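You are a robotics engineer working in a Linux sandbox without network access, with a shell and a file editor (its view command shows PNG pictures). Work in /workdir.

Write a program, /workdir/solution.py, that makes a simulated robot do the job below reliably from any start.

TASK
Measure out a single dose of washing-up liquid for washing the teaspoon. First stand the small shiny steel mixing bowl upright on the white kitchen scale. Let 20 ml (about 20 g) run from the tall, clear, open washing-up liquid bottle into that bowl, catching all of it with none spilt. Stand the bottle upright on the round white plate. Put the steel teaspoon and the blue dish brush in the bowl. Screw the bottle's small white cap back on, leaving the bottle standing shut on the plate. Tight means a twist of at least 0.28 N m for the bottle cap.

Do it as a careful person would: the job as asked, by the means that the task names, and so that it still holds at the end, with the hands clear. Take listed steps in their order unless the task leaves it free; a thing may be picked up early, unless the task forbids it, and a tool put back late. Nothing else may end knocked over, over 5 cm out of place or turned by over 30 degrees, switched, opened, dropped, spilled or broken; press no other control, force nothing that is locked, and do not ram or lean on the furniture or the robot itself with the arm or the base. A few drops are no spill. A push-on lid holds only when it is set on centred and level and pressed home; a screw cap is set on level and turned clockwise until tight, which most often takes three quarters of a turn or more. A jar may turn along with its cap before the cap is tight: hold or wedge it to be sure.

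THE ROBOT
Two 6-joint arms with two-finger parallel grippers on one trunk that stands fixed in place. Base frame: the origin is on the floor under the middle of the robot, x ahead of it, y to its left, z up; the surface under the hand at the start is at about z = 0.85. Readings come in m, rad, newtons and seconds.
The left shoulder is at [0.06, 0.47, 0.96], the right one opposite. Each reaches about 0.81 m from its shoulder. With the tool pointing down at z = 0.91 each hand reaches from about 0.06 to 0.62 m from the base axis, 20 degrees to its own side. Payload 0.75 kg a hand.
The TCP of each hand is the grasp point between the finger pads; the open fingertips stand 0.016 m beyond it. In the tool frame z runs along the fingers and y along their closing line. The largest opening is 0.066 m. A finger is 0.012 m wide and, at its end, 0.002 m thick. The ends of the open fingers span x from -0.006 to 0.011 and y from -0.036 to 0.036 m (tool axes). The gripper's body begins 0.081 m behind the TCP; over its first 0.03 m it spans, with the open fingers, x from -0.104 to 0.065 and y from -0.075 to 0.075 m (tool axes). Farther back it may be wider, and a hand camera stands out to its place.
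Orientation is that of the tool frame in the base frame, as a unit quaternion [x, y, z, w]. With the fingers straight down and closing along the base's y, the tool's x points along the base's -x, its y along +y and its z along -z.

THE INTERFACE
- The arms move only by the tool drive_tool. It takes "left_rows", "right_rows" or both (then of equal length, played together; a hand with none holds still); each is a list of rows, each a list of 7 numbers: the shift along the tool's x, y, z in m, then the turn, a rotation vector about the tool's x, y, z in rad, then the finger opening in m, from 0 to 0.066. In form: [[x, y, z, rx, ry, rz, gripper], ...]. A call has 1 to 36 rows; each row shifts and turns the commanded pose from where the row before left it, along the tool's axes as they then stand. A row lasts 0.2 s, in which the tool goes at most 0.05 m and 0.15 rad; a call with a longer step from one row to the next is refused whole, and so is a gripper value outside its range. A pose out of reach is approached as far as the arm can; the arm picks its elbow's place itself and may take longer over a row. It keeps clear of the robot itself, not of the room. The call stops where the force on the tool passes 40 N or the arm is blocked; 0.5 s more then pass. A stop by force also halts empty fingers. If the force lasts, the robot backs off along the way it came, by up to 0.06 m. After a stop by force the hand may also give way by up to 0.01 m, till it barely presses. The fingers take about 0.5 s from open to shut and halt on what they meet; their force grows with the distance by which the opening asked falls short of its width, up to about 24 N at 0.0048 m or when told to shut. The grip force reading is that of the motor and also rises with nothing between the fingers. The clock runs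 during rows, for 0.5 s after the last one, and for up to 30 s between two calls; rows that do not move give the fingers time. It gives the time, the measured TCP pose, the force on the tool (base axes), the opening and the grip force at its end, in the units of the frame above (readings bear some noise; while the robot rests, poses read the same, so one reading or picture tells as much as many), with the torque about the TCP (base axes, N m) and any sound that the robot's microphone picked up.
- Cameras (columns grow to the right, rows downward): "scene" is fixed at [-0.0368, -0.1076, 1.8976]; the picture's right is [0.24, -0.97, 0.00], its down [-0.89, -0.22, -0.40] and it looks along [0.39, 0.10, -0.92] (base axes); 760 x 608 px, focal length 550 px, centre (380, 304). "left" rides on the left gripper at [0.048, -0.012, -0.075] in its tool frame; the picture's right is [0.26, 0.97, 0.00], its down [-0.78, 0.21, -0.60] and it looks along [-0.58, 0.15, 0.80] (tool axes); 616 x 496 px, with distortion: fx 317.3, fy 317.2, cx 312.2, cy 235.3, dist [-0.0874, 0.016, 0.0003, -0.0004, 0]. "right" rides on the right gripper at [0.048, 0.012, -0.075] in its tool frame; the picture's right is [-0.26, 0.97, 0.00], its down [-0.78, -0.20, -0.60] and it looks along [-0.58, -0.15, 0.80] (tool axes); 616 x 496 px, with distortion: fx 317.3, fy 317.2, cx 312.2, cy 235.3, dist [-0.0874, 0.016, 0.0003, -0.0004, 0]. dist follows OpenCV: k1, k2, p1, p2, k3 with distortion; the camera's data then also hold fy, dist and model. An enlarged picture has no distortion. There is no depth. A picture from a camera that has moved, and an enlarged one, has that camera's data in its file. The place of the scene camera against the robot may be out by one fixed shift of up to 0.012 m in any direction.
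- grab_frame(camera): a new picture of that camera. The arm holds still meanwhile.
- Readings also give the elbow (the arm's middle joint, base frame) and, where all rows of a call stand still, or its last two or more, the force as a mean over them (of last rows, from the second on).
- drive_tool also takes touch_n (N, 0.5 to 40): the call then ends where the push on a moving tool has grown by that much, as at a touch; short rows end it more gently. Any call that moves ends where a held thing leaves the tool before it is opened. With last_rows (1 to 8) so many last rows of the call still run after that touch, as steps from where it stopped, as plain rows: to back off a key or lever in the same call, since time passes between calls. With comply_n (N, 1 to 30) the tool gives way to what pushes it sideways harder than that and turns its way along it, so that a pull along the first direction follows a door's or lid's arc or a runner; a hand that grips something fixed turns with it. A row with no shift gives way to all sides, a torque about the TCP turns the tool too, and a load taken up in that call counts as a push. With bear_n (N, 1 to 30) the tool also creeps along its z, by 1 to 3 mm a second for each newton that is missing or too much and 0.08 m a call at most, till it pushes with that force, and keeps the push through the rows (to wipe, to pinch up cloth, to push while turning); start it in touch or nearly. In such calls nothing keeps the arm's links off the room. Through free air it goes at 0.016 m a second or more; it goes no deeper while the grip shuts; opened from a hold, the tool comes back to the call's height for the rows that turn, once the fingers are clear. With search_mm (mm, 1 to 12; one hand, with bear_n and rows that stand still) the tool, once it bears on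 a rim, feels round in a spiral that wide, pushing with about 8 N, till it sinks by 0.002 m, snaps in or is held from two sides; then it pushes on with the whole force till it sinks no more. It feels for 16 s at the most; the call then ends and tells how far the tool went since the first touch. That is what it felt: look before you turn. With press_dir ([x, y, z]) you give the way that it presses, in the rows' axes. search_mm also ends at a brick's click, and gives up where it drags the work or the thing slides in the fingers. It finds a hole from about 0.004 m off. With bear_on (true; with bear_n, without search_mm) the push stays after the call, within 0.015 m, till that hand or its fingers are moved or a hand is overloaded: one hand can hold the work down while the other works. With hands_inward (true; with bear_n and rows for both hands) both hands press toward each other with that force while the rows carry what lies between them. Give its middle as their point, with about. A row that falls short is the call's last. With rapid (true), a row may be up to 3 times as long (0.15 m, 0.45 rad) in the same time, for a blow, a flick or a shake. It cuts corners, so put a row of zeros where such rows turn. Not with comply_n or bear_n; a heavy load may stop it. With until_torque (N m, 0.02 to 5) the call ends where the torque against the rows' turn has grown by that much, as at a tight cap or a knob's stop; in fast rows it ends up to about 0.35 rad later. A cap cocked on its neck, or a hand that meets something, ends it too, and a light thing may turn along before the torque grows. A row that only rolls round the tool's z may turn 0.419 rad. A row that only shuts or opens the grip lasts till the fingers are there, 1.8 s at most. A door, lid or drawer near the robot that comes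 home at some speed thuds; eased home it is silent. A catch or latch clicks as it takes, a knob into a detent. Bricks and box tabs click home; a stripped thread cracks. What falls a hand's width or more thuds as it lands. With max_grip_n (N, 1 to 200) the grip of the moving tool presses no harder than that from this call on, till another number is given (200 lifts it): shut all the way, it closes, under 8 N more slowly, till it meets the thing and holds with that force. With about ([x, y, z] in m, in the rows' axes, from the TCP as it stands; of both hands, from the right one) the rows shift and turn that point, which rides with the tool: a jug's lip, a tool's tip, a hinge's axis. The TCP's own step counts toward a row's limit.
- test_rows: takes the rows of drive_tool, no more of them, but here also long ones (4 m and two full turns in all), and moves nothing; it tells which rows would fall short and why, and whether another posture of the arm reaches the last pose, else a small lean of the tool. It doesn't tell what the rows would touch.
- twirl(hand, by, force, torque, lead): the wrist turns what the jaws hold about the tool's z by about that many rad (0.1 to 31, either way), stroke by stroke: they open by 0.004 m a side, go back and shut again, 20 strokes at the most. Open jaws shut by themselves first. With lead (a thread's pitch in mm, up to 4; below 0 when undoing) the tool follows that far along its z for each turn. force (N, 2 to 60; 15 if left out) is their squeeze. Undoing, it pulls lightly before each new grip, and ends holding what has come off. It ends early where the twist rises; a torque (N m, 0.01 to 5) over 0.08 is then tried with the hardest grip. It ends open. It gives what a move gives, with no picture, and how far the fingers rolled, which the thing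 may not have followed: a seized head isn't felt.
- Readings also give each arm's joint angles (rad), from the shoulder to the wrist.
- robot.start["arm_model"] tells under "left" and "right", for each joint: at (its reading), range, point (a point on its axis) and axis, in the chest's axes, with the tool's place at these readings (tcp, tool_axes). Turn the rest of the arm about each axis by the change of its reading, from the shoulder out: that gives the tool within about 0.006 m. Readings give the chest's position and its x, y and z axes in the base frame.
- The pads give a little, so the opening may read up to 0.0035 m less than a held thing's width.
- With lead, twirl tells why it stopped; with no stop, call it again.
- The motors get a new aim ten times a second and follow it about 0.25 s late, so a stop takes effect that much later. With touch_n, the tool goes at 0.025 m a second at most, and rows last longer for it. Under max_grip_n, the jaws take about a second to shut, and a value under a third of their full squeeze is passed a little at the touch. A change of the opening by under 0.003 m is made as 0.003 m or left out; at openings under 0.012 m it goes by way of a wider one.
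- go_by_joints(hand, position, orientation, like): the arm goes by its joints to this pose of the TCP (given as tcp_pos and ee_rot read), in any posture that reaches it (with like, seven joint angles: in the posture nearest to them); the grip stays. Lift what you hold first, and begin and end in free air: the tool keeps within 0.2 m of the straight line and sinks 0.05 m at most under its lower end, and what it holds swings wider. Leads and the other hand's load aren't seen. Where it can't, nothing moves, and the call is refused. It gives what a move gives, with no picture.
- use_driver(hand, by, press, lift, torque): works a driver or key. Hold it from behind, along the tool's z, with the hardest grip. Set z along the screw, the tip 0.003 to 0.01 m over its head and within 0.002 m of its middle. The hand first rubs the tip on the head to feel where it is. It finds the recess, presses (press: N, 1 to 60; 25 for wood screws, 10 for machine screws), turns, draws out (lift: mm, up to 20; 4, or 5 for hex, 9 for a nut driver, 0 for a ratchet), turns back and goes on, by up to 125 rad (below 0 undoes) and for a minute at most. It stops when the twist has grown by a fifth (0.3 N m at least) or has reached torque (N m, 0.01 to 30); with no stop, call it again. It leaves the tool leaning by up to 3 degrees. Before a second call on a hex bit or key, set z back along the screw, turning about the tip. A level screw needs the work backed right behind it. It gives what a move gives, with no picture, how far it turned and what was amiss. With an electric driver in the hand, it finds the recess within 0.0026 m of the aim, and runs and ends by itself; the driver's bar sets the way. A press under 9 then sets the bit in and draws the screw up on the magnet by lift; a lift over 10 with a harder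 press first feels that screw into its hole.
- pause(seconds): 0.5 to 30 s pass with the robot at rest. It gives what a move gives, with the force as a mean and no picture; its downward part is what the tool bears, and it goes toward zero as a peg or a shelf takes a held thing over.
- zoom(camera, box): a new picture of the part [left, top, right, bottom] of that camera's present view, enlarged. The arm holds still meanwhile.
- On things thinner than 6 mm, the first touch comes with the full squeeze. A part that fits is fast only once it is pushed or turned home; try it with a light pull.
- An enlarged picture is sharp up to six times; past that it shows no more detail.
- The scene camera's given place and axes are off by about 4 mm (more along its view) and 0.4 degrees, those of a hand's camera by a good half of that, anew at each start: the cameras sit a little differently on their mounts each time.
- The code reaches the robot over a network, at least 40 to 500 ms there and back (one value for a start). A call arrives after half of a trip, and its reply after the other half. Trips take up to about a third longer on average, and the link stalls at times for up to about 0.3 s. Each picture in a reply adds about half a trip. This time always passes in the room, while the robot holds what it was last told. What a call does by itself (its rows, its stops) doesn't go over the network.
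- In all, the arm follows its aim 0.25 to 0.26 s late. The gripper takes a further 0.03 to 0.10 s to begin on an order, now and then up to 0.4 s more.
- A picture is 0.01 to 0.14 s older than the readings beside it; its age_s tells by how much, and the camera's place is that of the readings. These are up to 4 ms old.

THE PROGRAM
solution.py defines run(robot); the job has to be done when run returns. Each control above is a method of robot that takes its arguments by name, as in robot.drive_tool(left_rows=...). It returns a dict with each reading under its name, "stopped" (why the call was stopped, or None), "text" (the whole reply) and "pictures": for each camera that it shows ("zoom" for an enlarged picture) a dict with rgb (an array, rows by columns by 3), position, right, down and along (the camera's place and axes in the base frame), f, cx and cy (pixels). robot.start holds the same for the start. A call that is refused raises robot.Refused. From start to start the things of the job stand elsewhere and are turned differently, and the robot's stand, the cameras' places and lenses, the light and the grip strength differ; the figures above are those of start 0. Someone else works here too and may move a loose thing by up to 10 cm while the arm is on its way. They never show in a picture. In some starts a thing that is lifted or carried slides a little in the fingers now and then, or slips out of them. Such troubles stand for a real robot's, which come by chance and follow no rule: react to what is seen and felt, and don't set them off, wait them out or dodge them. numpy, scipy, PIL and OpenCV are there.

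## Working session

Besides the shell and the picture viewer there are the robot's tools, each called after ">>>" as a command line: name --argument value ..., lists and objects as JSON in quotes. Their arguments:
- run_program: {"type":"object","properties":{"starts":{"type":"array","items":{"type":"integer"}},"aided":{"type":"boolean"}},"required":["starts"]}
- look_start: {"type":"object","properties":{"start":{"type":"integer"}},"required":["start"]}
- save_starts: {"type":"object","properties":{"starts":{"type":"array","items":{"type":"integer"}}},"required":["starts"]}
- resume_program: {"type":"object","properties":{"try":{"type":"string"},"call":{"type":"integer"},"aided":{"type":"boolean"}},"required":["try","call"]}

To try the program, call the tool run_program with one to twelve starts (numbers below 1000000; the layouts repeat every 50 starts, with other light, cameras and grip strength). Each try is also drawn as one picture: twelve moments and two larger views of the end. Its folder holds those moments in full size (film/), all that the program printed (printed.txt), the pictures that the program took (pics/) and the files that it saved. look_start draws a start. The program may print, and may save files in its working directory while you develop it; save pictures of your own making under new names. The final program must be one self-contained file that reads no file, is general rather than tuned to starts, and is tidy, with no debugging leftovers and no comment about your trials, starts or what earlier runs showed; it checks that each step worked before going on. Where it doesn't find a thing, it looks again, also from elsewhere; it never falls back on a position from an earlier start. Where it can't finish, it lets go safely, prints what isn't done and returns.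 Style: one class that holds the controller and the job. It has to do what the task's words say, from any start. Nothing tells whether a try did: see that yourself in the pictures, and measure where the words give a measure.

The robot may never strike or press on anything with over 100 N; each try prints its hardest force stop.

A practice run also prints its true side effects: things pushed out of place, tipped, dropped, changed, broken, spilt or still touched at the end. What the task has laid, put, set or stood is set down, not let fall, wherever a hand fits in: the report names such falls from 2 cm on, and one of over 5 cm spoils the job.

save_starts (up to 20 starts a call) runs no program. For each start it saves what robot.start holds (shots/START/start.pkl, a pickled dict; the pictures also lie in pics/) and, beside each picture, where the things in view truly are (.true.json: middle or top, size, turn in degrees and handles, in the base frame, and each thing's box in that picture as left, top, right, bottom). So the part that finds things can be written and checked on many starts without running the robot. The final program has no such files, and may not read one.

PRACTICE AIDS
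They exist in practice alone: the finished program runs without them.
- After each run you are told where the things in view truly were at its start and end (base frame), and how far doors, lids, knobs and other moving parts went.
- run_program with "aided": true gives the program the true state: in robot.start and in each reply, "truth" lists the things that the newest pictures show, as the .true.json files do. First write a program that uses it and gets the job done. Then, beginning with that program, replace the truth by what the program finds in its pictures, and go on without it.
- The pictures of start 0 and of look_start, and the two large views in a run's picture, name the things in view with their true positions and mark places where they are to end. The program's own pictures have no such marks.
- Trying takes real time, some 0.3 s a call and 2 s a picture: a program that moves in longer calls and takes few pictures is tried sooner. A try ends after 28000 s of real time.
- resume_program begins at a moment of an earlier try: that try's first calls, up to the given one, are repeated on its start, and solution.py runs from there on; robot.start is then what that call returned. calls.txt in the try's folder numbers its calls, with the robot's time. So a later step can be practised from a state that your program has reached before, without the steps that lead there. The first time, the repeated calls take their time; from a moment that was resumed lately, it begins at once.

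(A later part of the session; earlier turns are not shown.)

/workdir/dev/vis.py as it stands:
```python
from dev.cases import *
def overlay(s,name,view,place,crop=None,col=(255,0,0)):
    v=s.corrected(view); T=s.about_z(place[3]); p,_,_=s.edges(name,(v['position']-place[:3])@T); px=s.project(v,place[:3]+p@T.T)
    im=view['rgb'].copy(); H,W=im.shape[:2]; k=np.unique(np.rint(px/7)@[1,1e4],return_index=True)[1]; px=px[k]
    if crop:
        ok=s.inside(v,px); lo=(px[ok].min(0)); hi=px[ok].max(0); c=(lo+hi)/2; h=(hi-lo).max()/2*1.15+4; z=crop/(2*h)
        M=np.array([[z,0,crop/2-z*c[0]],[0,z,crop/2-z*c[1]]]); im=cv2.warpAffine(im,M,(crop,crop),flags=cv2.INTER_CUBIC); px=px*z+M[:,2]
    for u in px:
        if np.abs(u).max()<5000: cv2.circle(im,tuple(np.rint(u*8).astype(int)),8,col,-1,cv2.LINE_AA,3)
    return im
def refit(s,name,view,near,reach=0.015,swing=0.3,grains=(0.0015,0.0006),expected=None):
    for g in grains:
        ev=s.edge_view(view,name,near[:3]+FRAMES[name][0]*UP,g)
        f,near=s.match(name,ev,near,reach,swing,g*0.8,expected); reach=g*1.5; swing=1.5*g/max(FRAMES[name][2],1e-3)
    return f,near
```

```bash
cd /workdir && cp -r src tmp/src_neg && cp tmp/src_pre_neg/* src/ && grep -n "s.edges" dev/vis.py && cat src/a_head.py src/d_edges.py src/d_finding.py
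```

```text
3:    v=s.corrected(view); T=s.about_z(place[3]); p,_,_=s.edges(name,(v['position']-place[:3])@T); px=s.project(v,place[:3]+p@T.T)
"""Dose 20 g of washing-up liquid into the bowl on the scale, add spoon and brush, and cap the bottle on the plate."""
import contextlib
import itertools

import cv2
import numpy as np
from scipy.optimize import least_squares
from scipy.sparse.csgraph import dijkstra
from scipy.spatial.transform import Rotation

UP = np.array([0.0, 0.0, 1.0])
DEG = np.pi / 180
HANDS = ("left", "right")

# The arms: shoulders, link lengths, joint directions and joint ranges.
SHOULDER = {"left": np.array([0.06, 0.47, 0.96]), "right": np.array([0.06, -0.47, 0.96])}
SIDE = {"left": 1, "right": -1}
SIGN = {"left": np.array([-1.0, 1, 1, -1, 1, -1]), "right": np.ones(6)}
UPPER_ARM, UPPER_BEND, FOREARM, HAND = np.hypot(0.3, 0.06), np.arctan2(0.06, 0.3), 0.3, 0.2
LOWEST = np.array([-3.054, -1.815, 0.035, -3.054, -1.832, -3.054])
HIGHEST = np.array([3.054, 1.221, 3.106, 3.054, 2.199, 3.054])
OPEN = 0.066
HOUSING = [[0, -0.055, -0.092, 0.024], [0, 0.055, -0.092, 0.024], [0, 0, -0.11, 0.04], [0, 0, -0.16, 0.04],
           [0.045, 0, -0.095, 0.03], [-0.07, 0, -0.105, 0.036]]

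# Heights and sizes of the things, in m.
COUNTER, HEADROOM = 0.85, 1.55
PAN_HEIGHT, DISPLAY = 0.018, np.array([-0.104, 0.0, 0.018])
PLATE_RADIUS, PLATE_HEIGHT, PLATE_FLOOR = 0.0995, 0.02, 0.006
BOWL_RADIUS, BOWL_HEIGHT = 0.103, 0.10
BOWL_INSIDE = np.array([[0.0, 0.044, 0.066, 0.082, 0.092, 0.098, 0.105], [0.002, 0.003, 0.016, 0.036, 0.06, 0.1, 0.1]])
BOTTLE_HEIGHT = 0.293
CAP_RADIUS, CAP_HEIGHT, CAP_DEPTH = 0.0165, 0.044, 0.017
DOSE, TIGHT = 20, 0.28

# Balls (x, y, z, radius) that fill each thing, in its own frame: on what it stands, x along its length.
BALLS = {
    "scale": [[x, y, -0.042, 0.06] for x in (-0.07, 0.034) for y in (-0.028, 0.028)],
    "plate": [[0, 0, -0.08, 0.1]],
    "bowl": [[across * np.cos(a), across * np.sin(a), z, radius] for across, z, radius, count in
             ((0.1, 0.096, 0.004, 36), (0.088, 0.05, 0.008, 18), (0.062, 0.016, 0.008, 12))
             for a in np.arange(count) * 2 * np.pi / count],
    "bottle": [[x, 0, z, 0.023] for x in (-0.02, 0.02) for z in np.arange(0.023, 0.23, 0.033)]
              + [[0, 0, 0.245, 0.025], [0, 0, 0.278, 0.015]],
    "cap": [[0, 0, 0.017, 0.017], [0, 0, 0.033, 0.011]],
    "spoon": [[x, 0, 0.0105 + 0.1 * x, 0.004] for x in np.arange(-0.067, 0.03, 0.012)]
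             + [[0.045, -0.006, 0.008, 0.008], [0.045, 0.006, 0.008, 0.008], [0.064, 0, 0.008, 0.005]],
    "brush": [[x, 0, 0.021 + 0.11 * x, 0.01] for x in np.arange(-0.115, 0.08, 0.0125)]
              + [[0.1 + x, y, z, 0.008] for x, y in ((0.017, 0), (0, 0.017), (0, -0.017), (-0.017, 0)) for z in (0.008, 0.031)],
}

# For each thing: the height of its middle, how far around it a picture has to reach, how far its edges move as it turns.
FRAMES = {"scale": (0.018, 0.17, 0.09), "plate": (0.02, 0.135, 0), "bowl": (0.1, 0.14, 0), "bottle": (0.16, 0.14, 0.018),
          "cap": (0.02, 0.05, 0), "spoon": (0.008, 0.1, 0.055), "brush": (0.02, 0.16, 0.1)}
# The turn after which it looks the same, the grain at which it is searched for, and the fit that makes it certain in a search.
PERIODS = {"scale": 2 * np.pi, "plate": 1e-9, "bowl": 1e-9, "bottle": np.pi, "cap": 1e-9, "spoon": 2 * np.pi, "brush": 2 * np.pi}
GRAINS = {"scale": 0.003, "plate": 0.004, "bowl": 0.003, "bottle": 0.002, "cap": 0.0017, "spoon": 0.002, "brush": 0.004}
CERTAIN = {"scale": 0.4, "plate": 0.48, "bowl": 0.42, "bottle": 0.45, "cap": 0.53, "spoon": 0.49, "brush": 0.5}
# So much less is enough where it was last seen.
EXPECTED = 0.09
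# The finger gaps between which it is held.
GAPS = {"bowl": (0.0015, 0.016), "bottle": (0.032, 0.047), "neck": (0.007, 0.032), "cap": (0.026, 0.036),
        "spoon": (0.001, 0.014), "brush": (0.008, 0.028)}

# What the cameras look for. BODIES are stacks of ovals (height, half length, half width), of which the silhouette shows.
# RINGS (x, y, z, radius) and OUTLINES (x, half width, z) are sharp edges.
BODIES = {
    "bottle": [[0, 0.001, 0.001], [0, 0.0404, 0.0205], [0.008, 0.0422, 0.0216], [0.06, 0.0428, 0.0225], [0.12, 0.0415, 0.022],
               [0.16, 0.0403, 0.0213], [0.195, 0.0385, 0.0202], [0.23, 0.034, 0.0185], [0.255, 0.0259, 0.017],
               [0.2756, 0.0142, 0.0142], [0.292, 0.0132, 0.0132]],
    "cap": [[0, 0.001, 0.001], [0, 0.0165, 0.0165], [0.023, 0.016, 0.016]],
}
RINGS = {"scale": [[-0.104, -0.055, 0.02, 0.009]], "plate": [[0, 0, 0.019, 0.0992]],
         "bowl": [[0, 0, 0.099, 0.103], [0, 0, 0.099, 0.098]], "bottle": [[0, 0, 0.292, 0.0118]],
         "mouth": [[0, 0, 0, 0.0124], [0, 0, -0.019, 0.0124]], "cap": [[0, 0, 0.0227, 0.0163], [0, 0, 0.0414, 0.0105]],
         "brush": [[0.104, 0, 0.032, 0.0205]]}
OUTLINES = {
    "scale": [[[-0.128, 0, 0.017], [-0.128, 0.065, 0.017], [-0.122, 0.079, 0.017], [-0.108, 0.085, 0.017], [0.072, 0.085, 0.017],
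               [0.086, 0.079, 0.017], [0.092, 0.065, 0.017], [0.092, 0, 0.017]],
              [[-0.116, 0, 0.018], [-0.116, 0.03, 0.018], [-0.092, 0.03, 0.018], [-0.092, 0, 0.018]]],
    "spoon": [[[-0.0705, 0, 0.002], [-0.0685, 0.0034, 0.002], [-0.065, 0.0041, 0.0023], [-0.03, 0.0032, 0.0065], [0, 0.002, 0.011],
               [0.015, 0.002, 0.013], [0.022, 0.0027, 0.011], [0.026, 0.0065, 0.01], [0.032, 0.0117, 0.0095], [0.04, 0.0142, 0.009],
               [0.047, 0.0144, 0.009], [0.056, 0.0126, 0.009], [0.064, 0.0084, 0.01], [0.068, 0.004, 0.01], [0.069, 0, 0.01]]],
    "brush": [[[-0.123, 0, 0.007], [-0.121, 0.0057, 0.007], [-0.114, 0.0105, 0.006], [-0.06, 0.0122, 0.009], [-0.03, 0.0112, 0.0145],
               [0, 0.009, 0.02], [0.035, 0.0074, 0.028], [0.07, 0.0087, 0.032], [0.086, 0.01, 0.032]]],
}

# The back and the right end of the counter are taken up: posts (x, y, radius, height), seen from the scale.
TAKEN = ([(0.265, y, 0.1, 0.095) for y in np.arange(-0.6, 0.7, 0.1)] + [(0.45, y, 0.13, 0.35) for y in np.arange(-0.9, 0.8, 0.15)]
         + [(0.06, -0.7, 0.07, 0.1), (0.06, -0.82, 0.07, 0.1), (0.26, -0.75, 0.12, 0.28), (0.3, 0.52, 0.15, 0.18)])
FRONT_EDGE, FREE_DEPTH = -0.268, 0.06

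# The digits 0 to 9 of the scale's display: how much ink lies in each of 8 by 5 cells.
DIGITS = np.array([list(map(int, digit)) for digit in (
    "1797167276940589404994049850586828517961", "1692087920329200292002920019201394388877",
    "2798277287310670039302950295007833498877", "1798277286210660178101585110498727828972",
    "0059001990055911819154191967984449300191", "5889476210752208999443068000498627738971",
    "0698258264841109799397068850495827717971", "7789944367001930057001930049100670007600",
    "2798277176850663878158376940498606838982", "1797177286940588506949879011485628528971")]) / 9

# The map of the counter: one cell a millimetre, rows toward the robot, columns to its right.
MAP_CORNER, MAP_SHAPE, CELL = np.array([0.80, 0.70]), (560, 1400), 0.001

# How far the cameras and the joints' zeros may be out: scene camera (turn, shift), then for
# each hand its six joints and its camera's mount (turn, shift).
SPREAD = np.r_[[0.007] * 3, [0.008] * 3,
               np.tile([0.013, 0.006, 0.008, 0.042, 0.035, 0.038] + [0.003] * 3 + [0.002] * 3, 2)]

# The outlines of the open fingertips in the left hand's picture (the right one's is its mirror
# image) when the camera sits as given, and their middles in the tool frame.
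TIP_OUTLINES = np.array([[[122.1, 147.1], [211.3, 139.0], [209.0, 170.1], [167.6, 248.7]],
                         [[420.0, 301.9], [403.5, 215.8], [416.4, 190.4], [484.1, 228.1]]])
TIP_MIDDLES = np.array([[0.005, -0.036, 0.003], [0.005, 0.036, 0.003]])


class Job:
    """The controller of the two arms and the job that they do."""

    def __init__(self, robot):
        self.robot = robot
        self.reading = dict(robot.start)
        self.cameras = {name: self.view(name, picture) for name, picture in robot.start["pictures"].items()}
        self.errors = np.zeros(len(SPREAD))
        self.sightings = []
        self.tips = {}
        self.marks = None
        self.shapes = {}
        self.command = {hand: self.read_joints(hand) for hand in HANDS}
        self.in_step = {hand: True for hand in HANDS}
        self.trim = {hand: np.zeros((2, 6)) for hand in HANDS}
        self.grip = {hand: OPEN for hand in HANDS}
        self.load = {hand: np.zeros((0, 4)) for hand in HANDS}
        self.obstacles = {"shoulders": [(x, y, 0.08, z + 0.03) for x, y, z in SHOULDER.values()]}
        self.found = {}
        self.held = {}
        self.taken_at = {}
        self.empty_weight = self.weight = self.plate_home = None
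        self.cap_tight = False

    # ------------------------------------------------------------------ matching shapes to pictures

    @staticmethod
    def refine(corners, step):
        """Points along a line through the corners, at most a step apart."""
        corners = np.asarray(corners, float)
        counts = (np.linalg.norm(np.diff(corners, axis=0), axis=1) / step).astype(int) + 1
        return np.vstack([np.linspace(a, b, n, endpoint=False) for a, b, n in zip(corners, corners[1:], counts)] + [corners[-1]])

    def shape(self, name):
        """A thing's sharp edges as points and tangents, and its body as a grid of points with the normals between them."""
        if name not in self.shapes:
            around = np.linspace(0, 2 * np.pi, 91)
            lines = [np.c_[x + r * np.cos(around), y + r * np.sin(around), z + 0 * around] for x, y, z, r in RINGS.get(name, [])]
            lines += [np.multiply(outline, [1, side, 1]) for outline in OUTLINES.get(name, []) for side in (-1, 1)]
            lines = [self.refine(line, 0.001) for line in lines] or [np.zeros((1, 3))]
            points = np.vstack([(line[1:] + line[:-1]) / 2 for line in lines])
            tangents = np.vstack([np.diff(line, axis=0) for line in lines])
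            z, a, b = self.refine(BODIES.get(name, np.zeros((1, 3))), 0.003).T[..., None]
            grid = np.stack([a * np.cos(around), b * np.sin(around), z + 0 * around], -1)
            normals = np.cross(grid[:-1, 1:] - grid[1:, :-1], grid[1:, 1:] - grid[:-1, :-1])
            normals = normals / np.linalg.norm(normals, axis=2, keepdims=True)
            self.shapes[name] = points, tangents, grid, np.concatenate([normals, normals[:, :1]], 1)
        return self.shapes[name]

    def edges(self, name, eye):
        """Points on the edges that a thing shows to an eye, and the edges' directions there, all in the thing's frame."""
        points, tangents, grid, normals = self.shape(name)
        facing = np.einsum("ijk,ijk->ij", normals, eye - grid[:-1])
        for di, dj in ((1, 0), (0, 1)):
            i, j = np.nonzero(facing[di:, dj:] * facing[:len(facing) - di, :facing.shape[1] - dj] < 0)
            share = (facing[i, j] / (facing[i, j] - facing[i + di, j + dj]))[:, None]
            rim = grid[i + di, j + dj]
            points = np.vstack([points, rim])
            tangents = np.vstack([tangents, np.cross((1 - share) * normals[i, j] + share * normals[i + di, j + dj], eye - rim)])
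        return points, tangents / np.linalg.norm(tangents, axis=1, keepdims=True)

    def hiding(self, view, name, point):
        """Groups of balls that may hide a thing at a point from a view: the things that stand higher, the arms and their loads."""
        for other in set(BALLS) & set(self.obstacles) - {name}:
            posts = self.obstacles[other]
            yield posts[posts[:, 3] > point[2] + 0.002][:, [0, 1, 3, 2]] + [0, 0, 0, 0.007]
        for hand in HANDS:
            load, body = np.split(self.body(hand, self.joints(hand)), [len(self.load[hand])])
            if self.holds(hand) != name:
                yield from (load, body[0:6:2] * [1, 1, 1, 1.15], body[1:6:2] * [1, 1, 1, 1.15])
            if hand != view["camera"]:
                yield from (body[6:12], body[12:], np.array([body[-1], [*SHOULDER[hand], 0.05]]))

    def unhidden(self, view, name, point):
        """For each pixel of a true view: 1 if a thing at a point could show in it, else 0."""
        mask = np.ones(view["rgb"].shape[:2], np.float32)
        circle = np.array([self.heading(angle)[:2] for angle in np.arange(16) * np.pi / 8])
        for balls in self.hiding(view, name, point):
            depths = (balls[:, :3] - view["position"]) @ view["axes"][:, 2]
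            balls, depths = balls[depths > 1.5 * balls[:, 3]], depths[depths > 1.5 * balls[:, 3]]
            rims = self.project(view, balls[:, :3])[:, None] + (view["f"] * balls[:, 3] / depths)[:, None, None] * circle
            if len(rims):
                cv2.fillConvexPoly(mask, cv2.convexHull(rims.clip(-9999, 9999).reshape(-1, 2).round().astype(np.int32)), 0)
        return mask

    def edge_view(self, view, name, point, grain, doubt=0.15):
        """The true view, shrunk to pixels of about grain at a point, with each pixel's edge and whether it isn't hidden.

        An edge is the unit vector at twice its angle, times its clearness. A thing's hidden edges count against it by doubt."""
        view = self.corrected(view)
        shrink = min(np.linalg.norm(point - view["position"]) / (view["f"] * grain), 1)
        small = cv2.resize(view["rgb"].astype(np.float32), None, fx=shrink, fy=shrink, interpolation=cv2.INTER_AREA)
        view = dict(view, rgb=small, f=view["f"] * shrink, fy=view.get("fy", view["f"]) * shrink,
                    cx=(view["cx"] + 0.5) * shrink - 0.5, cy=(view["cy"] + 0.5) * shrink - 0.5)
        level = cv2.GaussianBlur(np.log(small + 20), (0, 0), 0.6)
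        if name == "brush":
            level = 0.3 * (level[..., 2] - level[..., 0] - 0.25).clip(0)
        x, y = (np.atleast_3d(cv2.Scharr(level, -1, *order)) / 32 for order in ((1, 0), (0, 1)))
        cosine, sine, power = (cv2.GaussianBlur(part.mean(-1), (0, 0), 0.7) for part in (x * x - y * y, 2 * x * y, x * x + y * y))
        usual = 0.6 * power + cv2.GaussianBlur(power, (0, 0), 3) + 0.006 ** 2
        edges = np.dstack([cosine / usual, sine / usual, np.ones_like(usual)])
        return dict(view, doubt=doubt, edges=edges * self.unhidden(view, name, point)[..., None])

    def fits(self, name, view, place, shifts):
        """How well a thing's edges lie on those of an edge view, at each of the shifts (x, y) from a place.

        The edges that run in a thing's main direction count for less, or any straight line would fit."""
        turn = self.about_z(place[3])
        points, tangents = self.edges(name, (view["position"] - place[:3]) @ turn)
        points = place[:3] + points @ turn.T
        pixels = self.project(view, points)
        kept = np.unique(np.rint(pixels / 3) @ [1, 1e4], return_index=True)[1]
        kept = kept[self.inside(view, pixels[kept], -0.3 * len(view["rgb"]))]
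        if len(kept) < 12:
            return np.zeros(len(shifts))
        points, pixels = points[kept], pixels[kept]
        along, forth, aside = (self.project(view, points + 1e-3 * way) - pixels for way in (tangents[kept] @ turn.T, *np.eye(3)[:2]))
        places = np.c_[np.ones(len(shifts)), 1e3 * shifts].astype(np.float32) @ np.float32([pixels, forth, aside]).reshape(3, -1)
        found = cv2.remap(view["edges"], places.reshape(len(shifts), -1, 2), None, cv2.INTER_LINEAR)
        angle = 2 * np.arctan2(along[:, 0], -along[:, 1])
        ways = np.c_[np.cos(angle), np.sin(angle)]
        weights = np.zeros((len(kept), 3, 2), np.float32)
        weights[:, :2, 0] = ways - 0.6 * ways.mean(0)
        weights[:, 2, 1] = (weights[:, :2, 0] * ways).sum(1)
        agreeing, seen = (found.reshape(len(shifts), -1) @ weights.reshape(-1, 2)).T
        return agreeing / (seen + view["doubt"] * (weights[:, 2, 1].sum() - seen) + 4)

    def match(self, name, view, near, reach, swing, step, expected=None):
        """The fit and the place of the best match on a grid of places within reach of one and turned by up to swing.

        Where the view leaves it open, the place keeps to the one expected."""
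        ticks = np.arange(-np.ceil(reach / step), np.ceil(reach / step) + 1) * step
        shifts = np.stack(np.meshgrid(ticks, ticks), -1).reshape(-1, 2)
        swing, lever = min(swing, PERIODS[name] / 2), FRAMES[name][2]
        best = (-np.inf, near)
        for turn in np.linspace(-swing, swing, 2 * round(swing * lever / step) + 1):
            fits = self.fits(name, view, near + [0, 0, 0, turn], shifts)
            if expected is not None:
                off = near + [0, 0, 0, turn] - expected
                fits -= 0.06 * np.log1p((((off[:2] + shifts) ** 2).sum(1) + (0.05 * off[3]) ** 2) / 0.006 ** 2)
            if fits.max() > best[0]:
                best = fits.max(), near + [*shifts[fits.argmax()], 0, turn]
        return best


    # ------------------------------------------------------------------ finding the things

    def floor(self, name, point):
        """The height on which a thing stands at a point."""
        for thing, under, reach, height in (("bowl", "scale", 0.08, PAN_HEIGHT), ("bottle", "plate", 0.06, PLATE_FLOOR),
                                            ("cap", "bottle", 0.025, BOTTLE_HEIGHT - CAP_DEPTH)):
            if name == thing and under in self.obstacles and self.apart(point, self.found[under]) < reach:
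                return self.found[under][2] + height
        return COUNTER

    def spot(self, place, offset):
        """A point given in the frame of a thing at a place (x, y, z, turn)."""
        return place[:3] + np.asarray(offset) @ self.about_z(place[3]).T

    def cap_on(self):
        return "cap" in self.found and self.found["cap"][2] > COUNTER

    def note(self, name, place):
        balls = np.array(BALLS[name])
        x, y, z = self.spot(place, balls[:, :3]).T
        self.found[name], self.obstacles[name] = place, np.c_[x, y, balls[:, 3], z + balls[:, 3]]
        if name == "bottle" and self.cap_on():
            self.note("cap", place + [0, 0, BOTTLE_HEIGHT - CAP_DEPTH, 0])
        return place

    def locate(self, name, view, near):
        """The fit and the place of a thing near a rough place, in a view or, from afar, in an enlarged one."""
        middle, frame, lever = FRAMES[name]
        place = np.r_[near[:2], self.floor(name, near), near[3]]
        centre, reach, swing, expected = place[:3] + middle * UP, 0.016, 0.3, place
        if np.linalg.norm(centre - view["position"]) > 0.001 * view["f"]:
            view, swing, expected = self.enlarge(view, centre, frame), np.pi if name == "bottle" else swing, None
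        for grain in (0.001, 0.0005) if name == "spoon" else (0.0015, 0.0006):
            fit, place = self.match(name, self.edge_view(view, name, centre, grain), place, reach, swing, 0.8 * grain, expected)
            reach, swing = 1.5 * grain, 1.5 * grain / max(lever, 0.001)
        return fit, place

    def search(self, name, camera):
        """The fit and the place of the best match for a thing anywhere on the counter, in a new picture."""
        view, swing = self.grab(camera), 0.1 if name == "scale" else np.pi
        edges = self.edge_view(view, name, np.array([0.48, view["position"][1], COUNTER + FRAMES[name][0]]), GRAINS[name])
        edges["edges"][..., 2] = 1
        tiles = itertools.product(np.arange(0.28, 0.7, 0.13), np.arange(-0.69, 0.5, 0.13))
        likely = [self.match(name, edges, np.array([x, y, COUNTER, 0]), 0.065, swing, 1.5 * GRAINS[name]) for x, y in tiles]
        best = (-np.inf, None)
        for _, place in sorted(likely, key=lambda match: -match[0])[:5]:
            best = max(best, self.locate(name, view, place), key=lambda match: match[0])
            if best[0] > CERTAIN[name] + 0.08:
                break
        return best

    def lookouts(self, hand, aim):
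        """Poses from which a hand's camera has a wide, free view of the counter around a point."""
        for swing, pitch, far in itertools.product((0, -0.5, 0.5), (90, 75, 60, 45), (0.38, 0.3)):
            axes = self.tool(self.bearing(aim - SHOULDER[hand]) + swing, pitch * DEG)
            yield abs(swing) + 0.01 * (90 - pitch) - 4 * (far - 0.38), [(aim - axes @ [-0.04, 0, far], axes)]

    def looks(self, name, cameras):
        """One look for a thing after another: where it was, all over the counter, with the free arms aside, from their hands."""
        for camera in cameras if name in self.found else ():
            fit, place = self.locate(name, self.cameras[camera] if camera == "scene" else self.grab(camera), self.found[name])
            yield fit + EXPECTED, place
        yield self.search(name, "scene")
        hands = [hand for hand in HANDS if self.grip[hand] > 0]
        for hand in hands:
            self.park(hand)
        yield self.search(name, "scene")
        last = self.at_height(self.found.get(name, self.found.get("bottle", [0.5, 0])), COUNTER)
        aims = [last] + [np.array([x, y, COUNTER]) for x in (0.36, 0.56) for y in (-0.55, -0.25, 0.05, 0.35)]
        for aim in sorted(aims, key=lambda aim: self.apart(aim, last))[:5] if hands and self.sightings else ():
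            hand = min(hands, key=lambda hand: self.apart(aim, SHOULDER[hand]))
            if self.can(hand, self.lookouts(hand, aim)):
                self.travel(hand, self.choose(hand, self.lookouts(hand, aim))[0])
                match = self.search(name, hand)
                self.park(hand)
                yield match

    def find(self, name, cameras=("scene",)):
        """The place (x, y, z, turn) of a thing as it is seen now."""
        for fit, place in self.looks(name, cameras):
            if fit > CERTAIN[name]:
                return self.note(name, place)
        raise RuntimeError(f"the {name} isn't to be seen")

    def known(self, name):
        """The place at which a thing was last seen or left."""
        return self.found[name] if name in self.found else self.find(name)

    def find_held_cap(self):
        """Where the middle of the cap's lower edge lies in the frame of the right tool. The cap may have slid or swung."""
        view = self.grab("right")
        point, axes = self.pose("right")
        edges = self.edge_view(view, "cap", point, 0.0004)
        across, best = np.arange(-0.012, 0.0121, 0.0003), (0.3, None)
        for depth, swing in itertools.product(np.arange(0.012, 0.034, 0.0005), np.arange(-16, 17, 2) * DEG):
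            turn = axes @ self.about_y(swing) * [1, -1, -1]
            from_cap = dict(edges, position=(edges["position"] - point - depth * axes[:, 2]) @ turn, axes=turn.T @ edges["axes"])
            fits = self.fits("cap", from_cap, np.zeros(4), np.c_[across, 0 * across])
            if fits.max() > best[0]:
                best = fits.max(), np.array([across[fits.argmax()], 0, depth])
        if best[1] is None:
            raise RuntimeError("the cap doesn't sit straight in the hand")
        return best[1]

    def find_mouth(self, rough, axes):
        """Hold the cap beside the bottle's mouth at two places, and find the neck's faint rings in both of the hand's pictures."""
        ticks = np.arange(-0.012, 0.0121, 0.0003)
        shifts, fits = np.stack(np.meshgrid(ticks, ticks), -1).reshape(-1, 2), 0
        for side in (-0.012, 0.012):
            self.move("right", (rough + 0.018 * UP - axes @ (self.held["right"][1] + [0.03, side, 0]), axes))
            view = self.enlarge(self.grab("right"), rough, 0.04)
            fits += self.fits("mouth", self.edge_view(view, "mouth", rough + 0.01 * UP, 0.0004), np.r_[rough, 0], shifts) / 2
        if fits.max() < 0.25:
            raise RuntimeError("the bottle's mouth isn't to be seen")
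        return rough + [*shifts[fits.argmax()], 0]

    def read_display(self, view):
        """The number on the scale's display in an enlarged picture, or None."""
        rows, columns = np.mgrid[-130:130, -220:220] * 0.0002
        points = self.spot(self.found["scale"], DISPLAY + np.stack([-rows, -columns, 0 * rows], -1))
        grey = self.sample(self.corrected(view), points)[0].mean(-1)
        _, labels, boxes, _ = cv2.connectedComponentsWithStats((grey < 0.42 * np.median(grey)).astype(np.uint8))
        number = ""
        for label in np.argsort(boxes[:, 0]):
            x, y, width, height, _ = boxes[label]
            if 50 < height < 85 and 30 < width < 65 and abs(y + height / 2 - 130) < 60:
                ink = cv2.resize(np.float32(labels[y:y + height, x:x + width] == label), (5, 8), interpolation=cv2.INTER_AREA)
                misfits = np.sqrt(((DIGITS - ink.ravel()) ** 2).mean(1))
                number += str(misfits.argmin()) if misfits.min() < 0.2 else "?"
        return int(number[:-1]) if number[:-1].isdigit() else None

    def weigh(self, view, last=None):
        """What the scale shows once it has come to rest, read with the camera of a view."""
        for _ in range(8):
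            weight = self.read_display(self.enlarge(view, self.spot(self.found["scale"], DISPLAY), 0.04))
            if weight is not None and weight == last:
                return weight
            last = weight
            self.ask("pause", seconds=2)
        raise RuntimeError("the scale can't be read")
```

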